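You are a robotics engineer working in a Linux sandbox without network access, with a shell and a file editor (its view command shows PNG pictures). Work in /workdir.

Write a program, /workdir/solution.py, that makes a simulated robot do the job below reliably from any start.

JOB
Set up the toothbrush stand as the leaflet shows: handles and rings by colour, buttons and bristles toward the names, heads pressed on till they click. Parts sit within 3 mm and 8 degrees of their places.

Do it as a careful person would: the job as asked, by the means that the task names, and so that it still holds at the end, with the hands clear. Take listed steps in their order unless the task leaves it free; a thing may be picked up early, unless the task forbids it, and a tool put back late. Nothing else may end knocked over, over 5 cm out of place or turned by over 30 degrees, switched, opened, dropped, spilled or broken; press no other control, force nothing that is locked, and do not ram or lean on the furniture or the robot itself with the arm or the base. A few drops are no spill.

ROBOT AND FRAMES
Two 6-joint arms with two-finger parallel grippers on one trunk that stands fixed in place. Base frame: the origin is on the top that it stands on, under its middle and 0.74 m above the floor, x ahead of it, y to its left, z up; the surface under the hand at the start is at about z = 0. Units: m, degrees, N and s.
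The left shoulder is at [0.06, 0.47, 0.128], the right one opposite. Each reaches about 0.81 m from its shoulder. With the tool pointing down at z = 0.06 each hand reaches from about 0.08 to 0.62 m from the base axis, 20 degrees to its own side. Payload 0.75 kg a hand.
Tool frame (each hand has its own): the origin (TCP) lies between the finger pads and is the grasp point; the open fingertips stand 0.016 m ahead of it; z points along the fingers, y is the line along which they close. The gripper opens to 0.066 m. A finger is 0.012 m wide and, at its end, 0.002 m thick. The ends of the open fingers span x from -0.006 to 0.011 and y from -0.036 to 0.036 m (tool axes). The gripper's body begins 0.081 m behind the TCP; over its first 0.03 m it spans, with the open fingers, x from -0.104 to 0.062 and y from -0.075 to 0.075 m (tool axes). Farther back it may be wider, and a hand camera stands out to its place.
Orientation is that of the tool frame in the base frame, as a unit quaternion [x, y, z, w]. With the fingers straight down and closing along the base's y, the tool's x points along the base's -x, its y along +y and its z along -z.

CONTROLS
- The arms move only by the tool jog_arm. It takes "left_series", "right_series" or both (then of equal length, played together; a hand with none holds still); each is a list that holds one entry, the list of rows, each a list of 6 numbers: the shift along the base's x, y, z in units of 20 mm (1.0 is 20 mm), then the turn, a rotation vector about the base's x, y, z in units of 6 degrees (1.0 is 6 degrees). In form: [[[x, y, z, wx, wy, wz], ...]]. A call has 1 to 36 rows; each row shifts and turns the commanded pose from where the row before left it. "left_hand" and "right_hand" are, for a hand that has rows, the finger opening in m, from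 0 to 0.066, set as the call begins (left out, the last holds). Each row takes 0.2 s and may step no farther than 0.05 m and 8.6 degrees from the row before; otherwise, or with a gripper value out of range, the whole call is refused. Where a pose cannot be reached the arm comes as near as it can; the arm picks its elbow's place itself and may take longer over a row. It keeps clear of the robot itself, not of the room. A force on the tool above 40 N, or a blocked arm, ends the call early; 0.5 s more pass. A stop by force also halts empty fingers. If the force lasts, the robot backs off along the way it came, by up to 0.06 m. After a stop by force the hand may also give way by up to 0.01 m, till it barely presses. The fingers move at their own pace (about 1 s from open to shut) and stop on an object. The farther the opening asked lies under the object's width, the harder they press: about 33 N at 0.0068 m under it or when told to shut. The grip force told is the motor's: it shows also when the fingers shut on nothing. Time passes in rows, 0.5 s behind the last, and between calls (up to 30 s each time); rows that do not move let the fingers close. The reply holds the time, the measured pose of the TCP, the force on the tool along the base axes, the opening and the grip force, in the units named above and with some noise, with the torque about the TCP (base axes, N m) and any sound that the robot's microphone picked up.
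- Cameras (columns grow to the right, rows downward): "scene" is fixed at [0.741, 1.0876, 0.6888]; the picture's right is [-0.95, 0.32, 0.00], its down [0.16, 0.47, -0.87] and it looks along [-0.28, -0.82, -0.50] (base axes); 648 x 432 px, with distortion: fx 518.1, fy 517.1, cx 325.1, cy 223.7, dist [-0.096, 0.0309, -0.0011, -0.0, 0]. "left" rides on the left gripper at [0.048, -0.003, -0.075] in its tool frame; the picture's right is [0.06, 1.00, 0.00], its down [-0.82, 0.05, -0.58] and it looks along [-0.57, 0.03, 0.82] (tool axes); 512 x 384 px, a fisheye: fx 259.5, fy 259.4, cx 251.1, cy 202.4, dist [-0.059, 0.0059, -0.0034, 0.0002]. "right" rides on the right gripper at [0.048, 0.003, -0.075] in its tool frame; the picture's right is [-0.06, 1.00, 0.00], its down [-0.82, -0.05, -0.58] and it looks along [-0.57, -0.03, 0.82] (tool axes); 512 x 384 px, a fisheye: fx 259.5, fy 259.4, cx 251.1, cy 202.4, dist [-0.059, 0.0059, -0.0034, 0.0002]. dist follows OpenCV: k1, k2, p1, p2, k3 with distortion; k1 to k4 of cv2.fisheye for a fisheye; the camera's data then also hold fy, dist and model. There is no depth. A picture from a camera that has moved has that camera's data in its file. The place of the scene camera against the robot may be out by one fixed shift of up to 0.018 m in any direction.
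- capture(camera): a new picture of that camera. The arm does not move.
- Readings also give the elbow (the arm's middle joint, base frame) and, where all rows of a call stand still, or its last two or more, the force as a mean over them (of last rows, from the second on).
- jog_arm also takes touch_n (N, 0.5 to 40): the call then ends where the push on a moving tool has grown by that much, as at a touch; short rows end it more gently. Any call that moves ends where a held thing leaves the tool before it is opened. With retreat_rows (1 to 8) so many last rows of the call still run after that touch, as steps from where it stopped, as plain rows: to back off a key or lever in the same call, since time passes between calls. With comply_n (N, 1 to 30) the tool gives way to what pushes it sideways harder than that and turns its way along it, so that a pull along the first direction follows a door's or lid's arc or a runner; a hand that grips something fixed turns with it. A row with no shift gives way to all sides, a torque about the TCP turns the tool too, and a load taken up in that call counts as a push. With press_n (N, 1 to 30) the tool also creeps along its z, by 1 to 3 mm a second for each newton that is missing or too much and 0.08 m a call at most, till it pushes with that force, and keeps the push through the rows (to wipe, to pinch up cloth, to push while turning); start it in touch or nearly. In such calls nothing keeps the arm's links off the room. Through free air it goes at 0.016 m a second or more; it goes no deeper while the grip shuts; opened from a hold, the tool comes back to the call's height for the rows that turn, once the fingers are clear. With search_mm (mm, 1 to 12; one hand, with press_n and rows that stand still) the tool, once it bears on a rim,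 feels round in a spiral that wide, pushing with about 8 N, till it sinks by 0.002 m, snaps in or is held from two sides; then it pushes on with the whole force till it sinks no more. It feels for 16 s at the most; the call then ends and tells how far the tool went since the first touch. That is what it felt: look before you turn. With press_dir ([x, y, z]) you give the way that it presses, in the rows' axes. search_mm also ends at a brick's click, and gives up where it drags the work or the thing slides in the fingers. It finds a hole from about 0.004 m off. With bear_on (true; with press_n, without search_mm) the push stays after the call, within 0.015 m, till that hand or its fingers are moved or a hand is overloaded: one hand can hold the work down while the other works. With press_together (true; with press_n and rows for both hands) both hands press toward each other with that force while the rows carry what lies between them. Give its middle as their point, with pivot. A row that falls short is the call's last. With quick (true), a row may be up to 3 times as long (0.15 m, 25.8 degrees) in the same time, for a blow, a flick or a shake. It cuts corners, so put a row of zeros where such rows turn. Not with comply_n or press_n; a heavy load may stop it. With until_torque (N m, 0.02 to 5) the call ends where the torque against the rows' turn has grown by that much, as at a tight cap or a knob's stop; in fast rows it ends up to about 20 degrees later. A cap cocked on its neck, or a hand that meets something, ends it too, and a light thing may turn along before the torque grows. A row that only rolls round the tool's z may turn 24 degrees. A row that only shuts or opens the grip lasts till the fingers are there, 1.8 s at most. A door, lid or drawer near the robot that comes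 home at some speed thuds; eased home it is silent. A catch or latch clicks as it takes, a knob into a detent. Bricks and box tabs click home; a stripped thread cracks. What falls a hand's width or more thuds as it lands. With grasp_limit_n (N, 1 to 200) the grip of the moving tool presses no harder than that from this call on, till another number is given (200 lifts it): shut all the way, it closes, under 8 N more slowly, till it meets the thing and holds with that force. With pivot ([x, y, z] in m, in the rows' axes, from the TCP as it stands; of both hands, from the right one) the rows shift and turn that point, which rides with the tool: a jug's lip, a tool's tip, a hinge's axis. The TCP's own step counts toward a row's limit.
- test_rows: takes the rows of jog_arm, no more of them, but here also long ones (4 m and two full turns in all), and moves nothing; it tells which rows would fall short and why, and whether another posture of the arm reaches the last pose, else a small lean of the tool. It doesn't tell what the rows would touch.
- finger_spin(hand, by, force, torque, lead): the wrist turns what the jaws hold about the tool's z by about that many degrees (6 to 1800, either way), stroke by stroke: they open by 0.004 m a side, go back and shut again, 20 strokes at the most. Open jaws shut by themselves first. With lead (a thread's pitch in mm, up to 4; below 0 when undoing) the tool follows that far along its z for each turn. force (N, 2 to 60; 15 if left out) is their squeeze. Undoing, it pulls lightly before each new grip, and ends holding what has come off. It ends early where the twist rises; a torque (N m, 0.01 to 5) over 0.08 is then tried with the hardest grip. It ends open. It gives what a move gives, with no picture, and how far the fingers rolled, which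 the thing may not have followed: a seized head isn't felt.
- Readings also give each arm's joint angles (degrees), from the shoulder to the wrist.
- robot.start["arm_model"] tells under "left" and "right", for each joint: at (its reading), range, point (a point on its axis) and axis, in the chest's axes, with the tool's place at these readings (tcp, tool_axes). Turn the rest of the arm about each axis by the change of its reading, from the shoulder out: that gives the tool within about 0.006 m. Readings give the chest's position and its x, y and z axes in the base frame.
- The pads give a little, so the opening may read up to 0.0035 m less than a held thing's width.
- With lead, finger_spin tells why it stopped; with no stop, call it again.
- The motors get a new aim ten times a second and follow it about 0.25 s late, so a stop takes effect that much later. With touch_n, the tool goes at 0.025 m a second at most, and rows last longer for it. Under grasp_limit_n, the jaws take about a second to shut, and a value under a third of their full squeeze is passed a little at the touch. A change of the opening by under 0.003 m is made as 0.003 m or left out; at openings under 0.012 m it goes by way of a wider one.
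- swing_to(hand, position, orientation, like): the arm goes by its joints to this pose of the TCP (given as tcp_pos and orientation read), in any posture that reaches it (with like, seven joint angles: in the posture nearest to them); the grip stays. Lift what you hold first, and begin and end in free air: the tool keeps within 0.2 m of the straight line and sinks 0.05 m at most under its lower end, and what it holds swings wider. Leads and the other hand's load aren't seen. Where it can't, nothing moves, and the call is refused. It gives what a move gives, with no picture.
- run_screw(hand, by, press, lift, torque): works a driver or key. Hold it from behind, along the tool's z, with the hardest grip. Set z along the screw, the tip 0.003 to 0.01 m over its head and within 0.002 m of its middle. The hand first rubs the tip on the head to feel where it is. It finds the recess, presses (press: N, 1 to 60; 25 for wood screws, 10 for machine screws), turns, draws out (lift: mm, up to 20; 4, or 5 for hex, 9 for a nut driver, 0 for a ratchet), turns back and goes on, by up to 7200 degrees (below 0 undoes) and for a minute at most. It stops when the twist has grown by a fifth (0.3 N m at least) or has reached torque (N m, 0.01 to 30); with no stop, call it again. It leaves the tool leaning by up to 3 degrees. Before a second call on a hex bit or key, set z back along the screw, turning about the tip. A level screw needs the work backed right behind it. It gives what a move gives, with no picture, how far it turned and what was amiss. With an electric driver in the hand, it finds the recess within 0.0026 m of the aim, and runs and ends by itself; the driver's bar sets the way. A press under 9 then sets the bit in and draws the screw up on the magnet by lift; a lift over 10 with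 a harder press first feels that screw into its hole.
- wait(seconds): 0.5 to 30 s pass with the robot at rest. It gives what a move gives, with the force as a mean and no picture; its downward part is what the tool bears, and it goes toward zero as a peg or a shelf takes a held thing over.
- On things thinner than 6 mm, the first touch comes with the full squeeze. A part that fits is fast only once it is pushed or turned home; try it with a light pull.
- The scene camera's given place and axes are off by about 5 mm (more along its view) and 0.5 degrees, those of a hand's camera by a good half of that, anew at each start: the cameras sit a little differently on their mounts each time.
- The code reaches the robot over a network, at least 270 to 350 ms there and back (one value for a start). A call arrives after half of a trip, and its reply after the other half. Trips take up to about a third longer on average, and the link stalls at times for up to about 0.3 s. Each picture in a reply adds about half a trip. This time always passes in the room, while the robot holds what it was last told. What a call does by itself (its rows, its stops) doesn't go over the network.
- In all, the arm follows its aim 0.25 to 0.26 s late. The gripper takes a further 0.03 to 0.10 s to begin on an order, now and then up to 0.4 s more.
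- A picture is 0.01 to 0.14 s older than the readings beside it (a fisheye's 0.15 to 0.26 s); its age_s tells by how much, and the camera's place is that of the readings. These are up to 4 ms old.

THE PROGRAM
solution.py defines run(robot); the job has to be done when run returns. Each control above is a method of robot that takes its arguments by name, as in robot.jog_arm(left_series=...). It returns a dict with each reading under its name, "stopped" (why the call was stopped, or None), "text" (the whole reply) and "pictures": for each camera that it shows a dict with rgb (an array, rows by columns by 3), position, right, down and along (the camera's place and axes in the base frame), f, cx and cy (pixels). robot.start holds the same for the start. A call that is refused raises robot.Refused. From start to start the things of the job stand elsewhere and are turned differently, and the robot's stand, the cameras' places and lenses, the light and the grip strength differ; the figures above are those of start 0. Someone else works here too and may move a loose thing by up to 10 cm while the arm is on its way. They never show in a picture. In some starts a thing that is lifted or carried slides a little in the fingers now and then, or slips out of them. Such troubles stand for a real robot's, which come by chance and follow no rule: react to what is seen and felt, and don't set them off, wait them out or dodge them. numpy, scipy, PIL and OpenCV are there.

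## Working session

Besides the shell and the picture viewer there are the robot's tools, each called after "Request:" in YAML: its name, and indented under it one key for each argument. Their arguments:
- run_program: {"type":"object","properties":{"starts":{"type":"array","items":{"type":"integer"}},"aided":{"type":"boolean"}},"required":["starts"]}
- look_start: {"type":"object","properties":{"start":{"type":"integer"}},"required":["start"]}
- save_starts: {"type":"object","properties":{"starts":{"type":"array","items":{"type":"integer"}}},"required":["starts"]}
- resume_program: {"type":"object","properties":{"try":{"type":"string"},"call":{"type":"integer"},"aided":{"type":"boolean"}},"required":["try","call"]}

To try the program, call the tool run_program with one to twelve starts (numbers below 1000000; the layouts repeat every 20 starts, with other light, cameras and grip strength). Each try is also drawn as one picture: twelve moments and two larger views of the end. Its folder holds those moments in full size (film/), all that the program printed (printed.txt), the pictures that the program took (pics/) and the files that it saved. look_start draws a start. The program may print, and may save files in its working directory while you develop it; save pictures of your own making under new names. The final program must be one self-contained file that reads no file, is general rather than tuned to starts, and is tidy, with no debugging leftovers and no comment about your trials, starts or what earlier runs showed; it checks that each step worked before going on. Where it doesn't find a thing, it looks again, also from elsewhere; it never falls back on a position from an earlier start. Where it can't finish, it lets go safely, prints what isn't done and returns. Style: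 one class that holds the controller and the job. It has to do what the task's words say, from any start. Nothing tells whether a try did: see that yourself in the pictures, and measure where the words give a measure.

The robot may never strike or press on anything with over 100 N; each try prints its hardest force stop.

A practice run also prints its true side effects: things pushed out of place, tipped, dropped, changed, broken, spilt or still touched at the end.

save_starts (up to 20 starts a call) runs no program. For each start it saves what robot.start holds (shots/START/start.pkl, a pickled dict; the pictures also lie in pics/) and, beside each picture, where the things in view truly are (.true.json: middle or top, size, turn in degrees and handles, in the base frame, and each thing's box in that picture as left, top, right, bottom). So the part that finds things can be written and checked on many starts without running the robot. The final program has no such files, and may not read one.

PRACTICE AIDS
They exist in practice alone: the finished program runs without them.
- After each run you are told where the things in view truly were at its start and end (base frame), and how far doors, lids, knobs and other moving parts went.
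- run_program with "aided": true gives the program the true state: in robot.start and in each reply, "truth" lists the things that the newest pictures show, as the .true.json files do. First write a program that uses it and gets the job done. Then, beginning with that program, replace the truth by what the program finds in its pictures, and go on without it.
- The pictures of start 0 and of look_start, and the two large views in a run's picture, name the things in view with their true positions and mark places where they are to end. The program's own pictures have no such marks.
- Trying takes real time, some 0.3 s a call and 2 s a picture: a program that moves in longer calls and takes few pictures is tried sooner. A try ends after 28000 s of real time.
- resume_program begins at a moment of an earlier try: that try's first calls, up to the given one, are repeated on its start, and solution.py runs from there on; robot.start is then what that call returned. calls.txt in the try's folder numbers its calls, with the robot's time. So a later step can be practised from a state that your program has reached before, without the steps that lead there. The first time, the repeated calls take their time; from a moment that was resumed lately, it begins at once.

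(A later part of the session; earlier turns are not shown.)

```bash
cd /workdir && grep -n "def " src/25_colours.py src/40_finding.py | cut -c1-150; sed -n '/def take_facing/,/def see_ring/p' src/40_finding.py src/30_filter.py | head -150
```

```text
src/25_colours.py:14:def hue_charts():
src/25_colours.py:28:def probe_rows(sides, *ends):
src/25_colours.py:48:def flat_probes(kind, eye, margin):
src/25_colours.py:65:def probes(kind, T, view, widen):
src/25_colours.py:89:def nudged_many(T, d):
src/40_finding.py:4:    def sort_colours(self, view):
src/40_finding.py:24:    def open_mask(self, view, thing):
src/40_finding.py:48:    def depth_of(self, view, thing):
src/40_finding.py:54:    def in_front(self, view, one, other):
src/40_finding.py:61:    def match(self, view, mask, thing, T, widen=1.0):
src/40_finding.py:84:    def ground(self, points):
src/40_finding.py:95:    def resting(self, kind, places):
src/40_finding.py:106:    def seeds(self, thing, views, masks, n):
src/40_finding.py:134:    def on_table(self, points, margin=0.0):
src/40_finding.py:137:    def search(self, thing, views):
src/40_finding.py:164:    def find_table(self, views):
src/40_finding.py:178:    def find(self, thing, views, lenience=0.0):
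src/40_finding.py:200:    def observe(self, view, thing, support=0.6):
src/40_finding.py:226:    def see_ring(self, view, ring):
src/40_finding.py:239:    def find_stand(self, views):
src/40_finding.py:253:    def find_all(self, wanted, views, lenience):
src/40_finding.py:268:    def spin(self, thing, angle, spread):
src/40_finding.py:273:    def see_button(self, view, handle):
src/40_finding.py:305:    def take_facing(self, view, thing, miss, spread):
src/40_finding.py:319:    def face_head(self, views, head):
src/40_finding.py:335:    def see_bristles(self, view, head):
    def take_facing(self, view, thing, miss, spread):
        """Feeds the filter how far a view shows a thing turned about its axis; views that agree add to its facing."""
        slope = self.where(thing)[:3, 2] @ self.seeming_slope(view, thing)[3:]
        if thing.facing and miss ** 2 < 9 * (slope @ self.covariance @ slope + spread ** 2):
            thing.facing = min(thing.facing + 1, 3)
        elif thing.facing > 1 or (thing.facing and spread > 4.5 * DEG):
            thing.facing -= spread < 4.5 * DEG
            return False
        else:
            self.spin(thing, miss, 20 * DEG)
            miss, thing.facing = 0.0, 1
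        self.correct(slope[None] / spread, np.array([miss / spread]))
        return True

    def face_head(self, views, head):
        """Finds roughly which way the bristles face, from the head's silhouettes."""
        angles = np.arange(0, 360, 10) * DEG
        T = np.repeat(self.where(head) @ upright((0, 0, 0), angles), 25, 0)
        T = shifted(T, np.tile([[x, y, 0] for x, y in 0.0008 * (np.array(list(np.ndindex(5, 5))) - 2)], (36, 1)))
        score = np.zeros(36)
        for view in views:
            shown, alike = self.match(view, self.open_mask(view, head), head, T)
            score += (alike / (shown + 0.2)).reshape(36, 25).max(1)
        score = ndimage.uniform_filter1d(score, 3, mode='wrap')
        best = score.argmax()
        margin = score[best] - score[np.abs(wrap(angles - angles[best])) > 45 * DEG].max()
        if margin > 0.04:
            self.spin(head, angles[best], 12 * DEG)
        return margin

    def see_bristles(self, view, head):
        """Measures which way the bristles face, from the stripes that the top tufts make."""
        T, middle = self.where(head), np.array([0, -0.0072, 0.0775])
        eye = carry(inverse(T), view.T[:3, 3]) - middle
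        if unit(eye)[2] < 0.65 or np.linalg.norm(eye) > 0.22:
            return False
        angles = np.arange(-30, 31) * DEG
        patch = np.stack(np.meshgrid(np.arange(-0.0055, 0.0056, 0.00025), np.arange(-0.003, 0.0031, 0.0005), 0), -1)
        points = middle + np.einsum('aij,yxj->ayxi', about(2, angles), patch[:, :, 0])
        uv = project(view, carry(T, points))
        free = sample(1 - self.hidden_mask(view, head).astype(np.float32), uv[30]).min(0) > 0.9
        if free.sum() < 24:
            return False
        slopes = np.diff(sample(view.light, uv), axis=2)[..., free[1:] & free[:-1]]
        stripes = np.square(slopes.mean(1)).sum(1)
        best = stripes.argmax()
        head.report = (stripes[best] / np.square(slopes[best]).mean(0).sum(), np.sqrt(stripes[best]))  # DEV
        if not 3 < best < len(angles) - 4 or stripes[best] < 0.6 * np.square(slopes[best]).mean(0).sum():
            return False
        weights = np.maximum(stripes - 0.8 * stripes[best], 0)
        return self.take_facing(view, head, weights @ angles / weights.sum(), 2 * DEG)


# ---------------------------------------------------------------- the controller and the job

FAR = 9.0
FITTED, THERE, HIDDEN, GONE = 'fitted', 'there', 'hidden', 'gone'
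OFFSETS, FLEX, MOUNT, WANDER = slice(0, 6), slice(6, 9), slice(9, 15), slice(15, 21)
FLEXING = [1, 2, 4]
WANDER_SPREAD = np.array([0.0004] * 3 + [0.15 * DEG] * 3)
ARM_SPREAD = np.r_[np.array([1.5, 0.8, 0.8, 3, 2.5, 1.5]) * DEG, np.array([0.05, 0.2, 0.4]) * DEG,
                   [0.004] * 3, [0.35 * DEG] * 3, WANDER_SPREAD]
SAG = np.array([0, 0.13, 0.16, 0.6, 0.5, 0]) * DEG
FRICTION = np.array([0.29, 0.1, 0.45, 0.08, 0.1, 0.36]) * DEG
FRICTION_PER_LOAD = np.array([0, 0.075, 0, 0.2, 0, 0]) * DEG
JOINT_SETS = (np.arange(1, 64)[:, None] >> np.arange(6) & 1).astype(bool)
PARKED = np.array([0, -25, 75, 0, 100, 0]) * DEG
# How far the hand sweeps for a turn of each joint, and how high it may be lifted at the two ends of a way.
SWEEP = np.array([0.5, 0.5, 0.35, 0.12, 0.15, 0.06])
LIFTS = ((0, 0), (0.05, 0), (0, 0.05), (0.05, 0.05), (0.12, 0.05), (0.05, 0.12), (0.12, 0.12), (0.2, 0.1), (0.1, 0.2),
         (0.2, 0.2), (0.28, 0.28))
HEIGHTS = {'leaflet': 0.275, 'stand': 0.04, 'block': 0.04, 'board': 0.04, 'cup': 0.08, 'handle': 0.16, 'ring': 0.02, 'head': 0.095}
SLIDE_ON_TABLE = np.array([0.002, 0.002, 0.0001, 0.0005, 0.0005, 1.2 * DEG])
SLIDE_IN_SEAT = np.array([0.0007, 0.0007, 0.0015, DEG, DEG, DEG])
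SLACK_IN_STAND = {'handle': (0.7,), 'cup': (1, 3, 6)}
SLIDE_IN_HAND = np.array([0.0007, 0.0003, 0.0007, DEG, 1.5 * DEG, DEG])
SLIDE_UNSEEN = np.array([0.002, 0.0002, 0.002, 0.3 * DEG, 4 * DEG, 0.3 * DEG])
SLIDE_IN_GRASP = np.array([0.0003, 0.003, 0.0003, 1.5 * DEG, 0.8 * DEG, 1.5 * DEG])
BASES = np.array([[0.0, -0.59], [0.15, 0.59]])


class ToothbrushJob:
    """Holds the robot, what is known of the table, and the steps of the job.

    One Kalman filter holds the poses of all things together with what is wrong in the readings of
    the arms and in the places of the cameras. Every picture is fitted with the known outlines and
    fed to it, so the arms grow more exact as the work goes on.
    """

    def __init__(self, robot):
        self.robot = robot
        self.reading = robot.start
        self.covariance = np.zeros((0, 0))
        self.things = []
        self.table = np.array([[-0.35, -0.59], [0.75, 0.59]])
        self.ceiling, self.overhang = HEIGHTS['leaflet'], 0.04
        self.random = np.random.default_rng(0)
        self.arms = {hand: self.new_arm(hand) for hand in HANDS}
        for hand in HANDS:
            self.guess_aim(hand)
        self.scene = Record(error=np.zeros(6), slot=self.new_slot([0.009] * 3 + [0.6 * DEG] * 3), blues=[], light=4.9)
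        self.stand, self.leaflet, self.board, self.block, self.cup = map(
            self.new_thing, ('stand', 'leaflet', 'board', 'block', 'cup'))
        self.handles, self.rings = ([self.new_thing(kind, colour) for colour in COLOURS] for kind in ('handle', 'ring'))
        self.heads = [self.new_thing('head') for _ in COLOURS]
        for part, seat in zip(self.handles + [self.cup], SEATS['stand']):
            part.holder, part.seat = self.stand, seat
        for ring, handle in zip(self.rings, self.handles):
            ring.holder, ring.seat = handle, SHOULDER_Z * UP
        self.views, self.given_up, self.setbacks = [], [], 0

    # ------------------------------------------------------------ the filter

    def new_slot(self, spread):
        n = len(self.covariance)
        self.covariance = np.pad(self.covariance, (0, len(spread)))
        self.covariance[n:, n:] = np.diag(np.square(spread))
        return slice(n, n + len(spread))

    def new_arm(self, hand):
        read = self.read_pose(hand)
        q = self.read_joints(hand)
        return Record(error=np.zeros(21), slot=self.new_slot(ARM_SPREAD), q=q,
                      mount=inverse(read) @ self.given_pose(self.robot.start['pictures'][hand]),
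                      aim=None, lag=None, doubt=None, opening=self.reading[hand + '_gripper_width'],
                      pictured=None, view=None, load=None, trail=[], barred=[], blues=[], light=4.9)

    def new_thing(self, kind, colour=None):
        thing = Record(slot=self.new_slot(np.zeros(6)), name=f'{colour} {kind}' if colour else kind, kind=kind,
                       hue=colour or HUE_OF[kind], T=pose(-UP), hand=None, base=None, lost=True, fits=0, facing=0,
                       verdict=HIDDEN, missed=0, steady=0, excused=False, rest=None, holder=None, seat=None,
                       clicked=False, unsure=False, tries=0)
        self.things.append(thing)
        return thing

    def reset(self, thing, T, spread, base=None):
        """Gives a thing a new resting pose, tied to that of its base if it has one."""
        thing.T, thing.hand, thing.base, thing.lost, thing.missed = T, None, base, False, 0
        self.covariance[thing.slot, :] = self.covariance[:, thing.slot] = 0
        if base:
            tie = lever(T[:3, 3] - base.T[:3, 3])
            self.covariance[thing.slot, :] = tie @ self.covariance[base.slot, :]
            self.covariance[:, thing.slot] = self.covariance[:, base.slot] @ tie.T
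        self.loosen(thing, spread)

    def attach(self, part, hand, grip):
        """Notes that a part now rides with a tool, whose pads have drawn its point grip to their middle."""
        tool, change = self.tool(hand), np.eye(len(self.covariance))
        change[part.slot] -= lever(part.T[:3, 3] - tool[:3, 3]) @ self.tool_slope(hand)
        change[part.slot] = np.kron(np.eye(2), tool[:3, :3].T) @ change[part.slot]
```

```bash
cd /workdir && sed -n '/def see_button/,/def take_facing/p' src/40_finding.py; sed -n 131,157p runs/029_start151/trace.txt | grep "#" | grep -o "#[0-9]* .\|phand[*]*:[A-Z][^ ]*\|phand[*]*:[+-][^ ]*" | tr '\n' ' '; echo; sed -n 530,570p runs/029_start151/trace.txt | cut -c1-230; cat dev/t_button.py
```

```text
    def see_button(self, view, handle):
        """Looks for the button on the side of a handle that faces the camera."""
        T = self.where(handle)
        eye = carry(inverse(T), view.T[:3, 3]) - BUTTON_Z * UP
        fit = abs(unit(eye)[2]) < 0.88 and self.fit(view, handle, T, np.diag([0.0015] * 3 + [DEG] * 3) ** 2)
        if not fit or fit.support < 0.6:
            return False
        T = nudged(T, fit.nudge)
        aside = np.arange(-76, 77, 2) * DEG
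        angles, z = np.arctan2(eye[0], -eye[1]) + aside, np.arange(-0.014, 0.0141, 0.0005)
        radial = np.c_[np.sin(angles), -np.cos(angles), 0 * angles]
        uv = project(view, carry(T, 0.0149 * radial + (BUTTON_Z + z)[:, None, None] * UP))
        hue, free = sample(view.hue, uv), sample(1 - self.hidden_mask(view, handle).astype(np.float32), uv)
        body = np.median(hue[:, 20:-20].reshape(-1, 2), 0)
        to_white = np.mean(HUES['white'], 0) - body
        if to_white @ to_white < 0.3 ** 2:
            return False
        pale = np.clip((hue - body) @ to_white / (to_white @ to_white), 0, 1)
        best = (0.35, None)
        for middle in aside[np.abs(aside) < 47 * DEG]:
            for height in (-0.002, 0, 0.002):
                away = np.hypot(0.0149 * (aside - middle), z[:, None] - height)
                spot, round_it = away < 0.0045, (away > 0.008) & (away < 0.011) & (np.abs(aside) < 50 * DEG)
                contrast = pale[spot].mean() - 1.5 * pale[round_it].mean()
                if contrast > best[0] and free[away < 0.008].min() > 0.9:
                    best = (contrast, np.maximum(pale - 0.5 * pale[spot].max(), 0) * (away < 0.008))
        if best[1] is None:
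            return False
        middle = (best[1] @ aside).sum() / best[1].sum()
        spread = (0.8 + 2.5 * (middle / (45 * DEG)) ** 2) * DEG + 25 * np.linalg.norm(eye) / view.focal[0]
        return self.take_facing(view, handle, wrap(np.arctan2(eye[0], -eye[1]) + middle), spread)

    def take_facing(self, view, thing, miss, spread):
#56 l phand:F(0.73,0.87,0.95,124,0)e[-6,0,0]y1 #57 l phand:F(0.73,0.87,0.92,131,1)e[-6,0,0]y0 phand:-5~5.2 #58 l phand:F(0.73,0.93,0.92,143,5)e[-6,0,0]y-0 phand:-5~5.0 #59 l phand*:F(0.81,0.94,0.93,153,0)e[-6,0,1]y-0q0.91/0.00 phand*:-0~4.6 #60 l phand*:F(0.81,0.94,0.85,141,0)e[-7,2,1]y1t17/17q0.86/0.00 #61 l phand*:F()e[-8,1,0]y7q0.64/0.90 #62 r phand*:F(0.57,1.00,0.97,88,5)e[-8,1,1]y7q0.95/0.00 #63 l phand*:F(0.82,0.94,0.93,151,9)e[-8,2,1]y7q0.84/0.00 #64 l phand:F phand:-4~5.7 #65 r phand:F(0.73,0.93,0.86,131,2)e[-9,1,1]y6 
701 [1972s] put_aside cup
701 [1972s] study thand
   #203 l stan:F(0.31,1.00,1.00,87,7)e[-8,1,1]y-1 thand:F(0.45,1.00,0.96,85,10)e[-6,1,0]y-1 phand:F yhand:F tring:F yring:F head3:F head0:F thand:+1~1.8 phand:-1~4.3 yhand:-1~5.7
   in_place thand True [ 0.7 -0.3  0.4  3.1] 3 e[-6,1,0]y-1
706 [1986s] study bhand
   #204 l stan:F(0.37,1.00,0.97,104,4)e[-8,1,1]y-0 boar:T bloc:F cup:F thand:F bhand:F(0.45,0.98,0.89,72,8)e[-8,2,0]y-0 phand:F yhand:F bring:F head1:F bhand:-0~1.9 thand:+1~1.6
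   in_place bhand True [ 1.  -0.4  0.2  1.4] 3 e[-8,2,0]y-0
708 [1991s] study phand
   #205 r stan:F(0.40,1.00,1.00,96,1)e[-8,1,1]y-0 bloc:F cup:F bhand:F phand:F(0.36,1.00,0.84,62,2)e[-7,1,0]y1 bring:F pring:F head1:F head2:F phand:-4~1.6 bhand:+1~1.9
   in_place phand False [ 0.9 -0.1  0.3 -5.6] 3 e[-7,1,0]y1
713 [2008s] study yhand
   #206 r stan:F(0.37,1.00,1.00,105,0)e[-8,1,1]y-1 bloc:T cup:F thand:F bhand:F phand:F yhand:F(0.45,1.00,0.89,81,6)e[-8,2,0]y-0 pring:F yring:F head3:F head2:F yhand:-0~1.7 phand:-2~3.2 bhand:-1~4.1 thand:-2~5.4
   in_place yhand True [ 0.4 -0.3  0.3 -2.8] 3 e[-8,2,0]y-0
715 [2013s] bring phand
715 [2013s] study phand
   in_place phand False [ 0.8 -0.   0.2 -5.8] 3 e[-7,1,1]y1
   plan phand right final pitch 60 w 0.028 worth 0.63
715 [2014s] pick phand 
   #207 r cup:F thand:F bhand:F phand:F(0.30,1.00,0.95,56,2)e[-7,1,1]y1 yhand:F tring:F bring:F pring:F yring:F head3:F head2:F
   #208 r cup:F thand:F bhand:F phand:F(0.46,1.00,0.89,79,0)e[-7,1,1]y1 yhand:F pring:F head2:F
   shut 0.0263 32.8
   #209 r cup:F thand:F bhand:F phand*:F(0.38,1.00,0.72,58,5)e[-7,2,0]y-0q0.56/0.59 yhand:F
   plan phand* right final pitch 58 w None worth 1.01
725 [2038s] fit_in phand* 
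      726 touch F0 aside [-0.9 -0.1] above 0.1 lean 0.2 yaw -0.3 miss [-0.2 -0.1 -0.9] [-5.4, -8.5, 0.4] 0.0263
726 [2044s] press_home phand*  
726 [2044s] let_go phand*   stan
      727 touch F0 aside [-1.  -0.3] above 0.2 lean 0.2 yaw -0.3 miss [-0.  -0.2  0.1] [1.0, 1.0, -1.8] 0.0263
   #210 r cup:F thand:F bhand:F phand:F yhand:F tring:F bring:F pring:F yring:F head3:F head1:F head2:F
730 [2053s] study phand
   #211 r stan:F(0.27,0.99,1.00,64,1)e[-8,2,1]y-0 boar:F cup:F thand:F bhand:F phand:F(0.45,1.00,0.87,60,4)e[-8,2,1]y0 yhand:F yring:F head3:F head2:T phand:-0~1.8 bhand:+0~2.0 yhand:-1~2.6 thand:+6~2.7
   in_place phand True [ 0.4  0.3  0.2 -0.5] 3 e[-8,2,1]y0
733 [2069s] put_aside phand
END 735 211 2084s
exec(open('/workdir/dev/lib.py').read())
for f in RECS:
    i=int(f.split('start')[1].split('/')[0]); job,rec=rec_job(f); V=[]
    for x in rec:
        v=replay(job,x); V.append(v)
        if v.name!='scene': job.fit_fingers(v)
        else: job.find_table([v])
    V=V[2:]; job.find_stand(V); job.find_table(V); job.things=[t for t in job.things if t.kind not in('ring','head','cup')]; job.find_all(V); out=[err(job.leaflet,job.leaflet.T,i)]
    for t in job.handles:
        o=[o for o in true_things(i) if o.name==t.name][0]; e=[]
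        for v in V:
            t.facing=False
            if job.observe(v,t) and job.see_button(v,t): e.append(round(wrap(yaw_of(t.T)-yaw_of(o.T))/DEG,1))
        out.append('%s %s'%(t.hue,np.array(e)))
    print(i,*out)
```

```bash
cd /workdir && grep -n -B7 -A16 "no way to handle" runs/029_start155/trace.txt | cut -c1-200; sed -n 497,506p runs/029_start157/trace.txt | cut -c1-220;  python3 - <<'EOF'
import glob,re,numpy as np
S=[]
for run in sorted(glob.glob('runs/02[579]_start*')):
    for l in open(run+'/trace.txt'):
        S+=[float(x) for x in re.findall(r'hand:[+-]\d+~([\d.]+)',l)]
print(np.histogram(S,[0,1.5,2,2.5,3,4,5,9]))
EOF
```

```text
219-   find bring True 2 score 0.92 [ 0.26  -0.217  0.009] e[4,2,1]t90/90
220-   #85 r stan:F(0.26,1.00,0.97,93,3)e[3,2,0]y-0 boar:F bring:F(0.50,1.00,0.65,31,12)e[7,1,1]t80/90 yring:T head1:F
221-   #86 r phand:F yhand:F bring:T(0.67,0.99,0.41,30,-1)e[7,1,1]t80/90 yring:T
222-   #87 l leaf:T boar:F cup:F bring:T(0.50,1.00,0.38,13,-1)e[7,0,1]t80/90 yring:T head1:F head2:F
223-   #88 l boar:T bring:T(1.00,1.00,0.40,27,-1)e[7,0,1]t80/90 yring:T head0:F head2:F
224-   #89 r boar:F cup:F bring:T(0.61,0.94,0.45,15,-1)e[7,1,1]t80/90 yring:F head0:F head1:F head2:F
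225-   in_place bring False [ 247.2 -119.7   79.7    0. ] 0 e[7,1,1]t80/90
226:SETBACK 316 no way to handle the blue ring
227-316 [843s] recover
228-316 [843s] bring bring
229-316 [843s] study bring
230-   #90 r boar:F cup:F bring:T(0.67,1.00,0.35,25,-1)e[7,1,1]t80/90 yring:T head1:F
231-   #91 r stan:F(0.33,0.94,1.00,116,4)e[3,2,0]y-0 leaf:T bring:T(0.50,1.00,0.48,25,-1)e[7,1,1]t80/90
232-   find bring True 2 score 0.92 [ 0.263 -0.213  0.009] e[3,2,1]t90/90
233-   #92 r bring:T(1.00,1.00,0.56,46,-1)e[3,3,0]t94/90 yring:T
234-   #93 r boar:F bring:F(1.00,0.97,0.67,33,4)e[2,3,0]t94/90 yring:T head0:F head1:F head2:F
235-   in_place bring False [ 240.7 -119.9   94.6    0. ] 0 e[2,3,0]t94/90
236-   plan bring right final pitch -80 w 0.018 worth 0.11
237-326 [960s] pick bring 
238-   #94 r stan:F(0.42,0.97,1.00,106,6)e[3,2,0]y-0 boar:F bloc:T yhand:F bring:T(1.00,1.00,0.46,27,-1)e[2,3,0]t94/90 yring:T
239-   #95 r stan:F(0.27,1.00,0.92,69,2)e[3,2,0]y-0 boar:F bloc:T phand:F yhand:F bring:T(1.00,1.00,0.61,43,-1)e[2,3,0]t94/90 yring:T
240-   #96 r stan:F(0.24,1.00,0.98,51,0)e[3,2,0]y-0 boar:T bloc:T bring:F(1.00,0.98,0.66,53,6)e[3,3,0]t95/90 yring:T
241-   shut 0.016 29.0
242-   #97 r stan:F(0.30,0.96,0.94,73,3)e[3,2,0]y-0 boar:F bloc:T phand:F bring*:F()e[3,4,-1]t90/90q0.45/0.71 yring:T
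      651 touch F24 aside [ 0.4 -0.1] above 0.2 lean 0.6 yaw -0.1 miss [ 0.5 -0.2  2.2] [0.3, 2.7, 18.6] 0.0099
651 [1855s] let_go head3*   thand
      652 touch F0 aside [ 0.  -0.7] above 0.2 lean 0.7 yaw -0.2 miss [-0.3 -0.4 -0. ] [-0.9, -2.0, -3.6] 0.0099
   #187 r stan:F(0.30,1.00,0.99,93,0)e[2,2,1]y1 bloc:F head2:F head0:F head1:F head3:F head3:-1~2.0 head2:+1~2.0
655 [1863s] study head3
   #188 r stan:F(0.32,1.00,0.98,90,1)e[2,2,1]y1 leaf:T bloc:F thand:F head2:F head1:F head3:F(0.90,0.66)e[5,5,-5]y1t3/1 head3:+0~2.0
   in_place head3 True [ 1.6 -6.2  2.8 -0.5] 3 e[5,5,-5]y1t3/1
657 [1867s] put_aside head3
657 [1867s] bring cup
657 [1867s] study cup
(array([  4, 150,  90,  97, 117, 102, 317]), array([0. , 1.5, 2. , 2.5, 3. , 4. , 5. , 9. ]))
```

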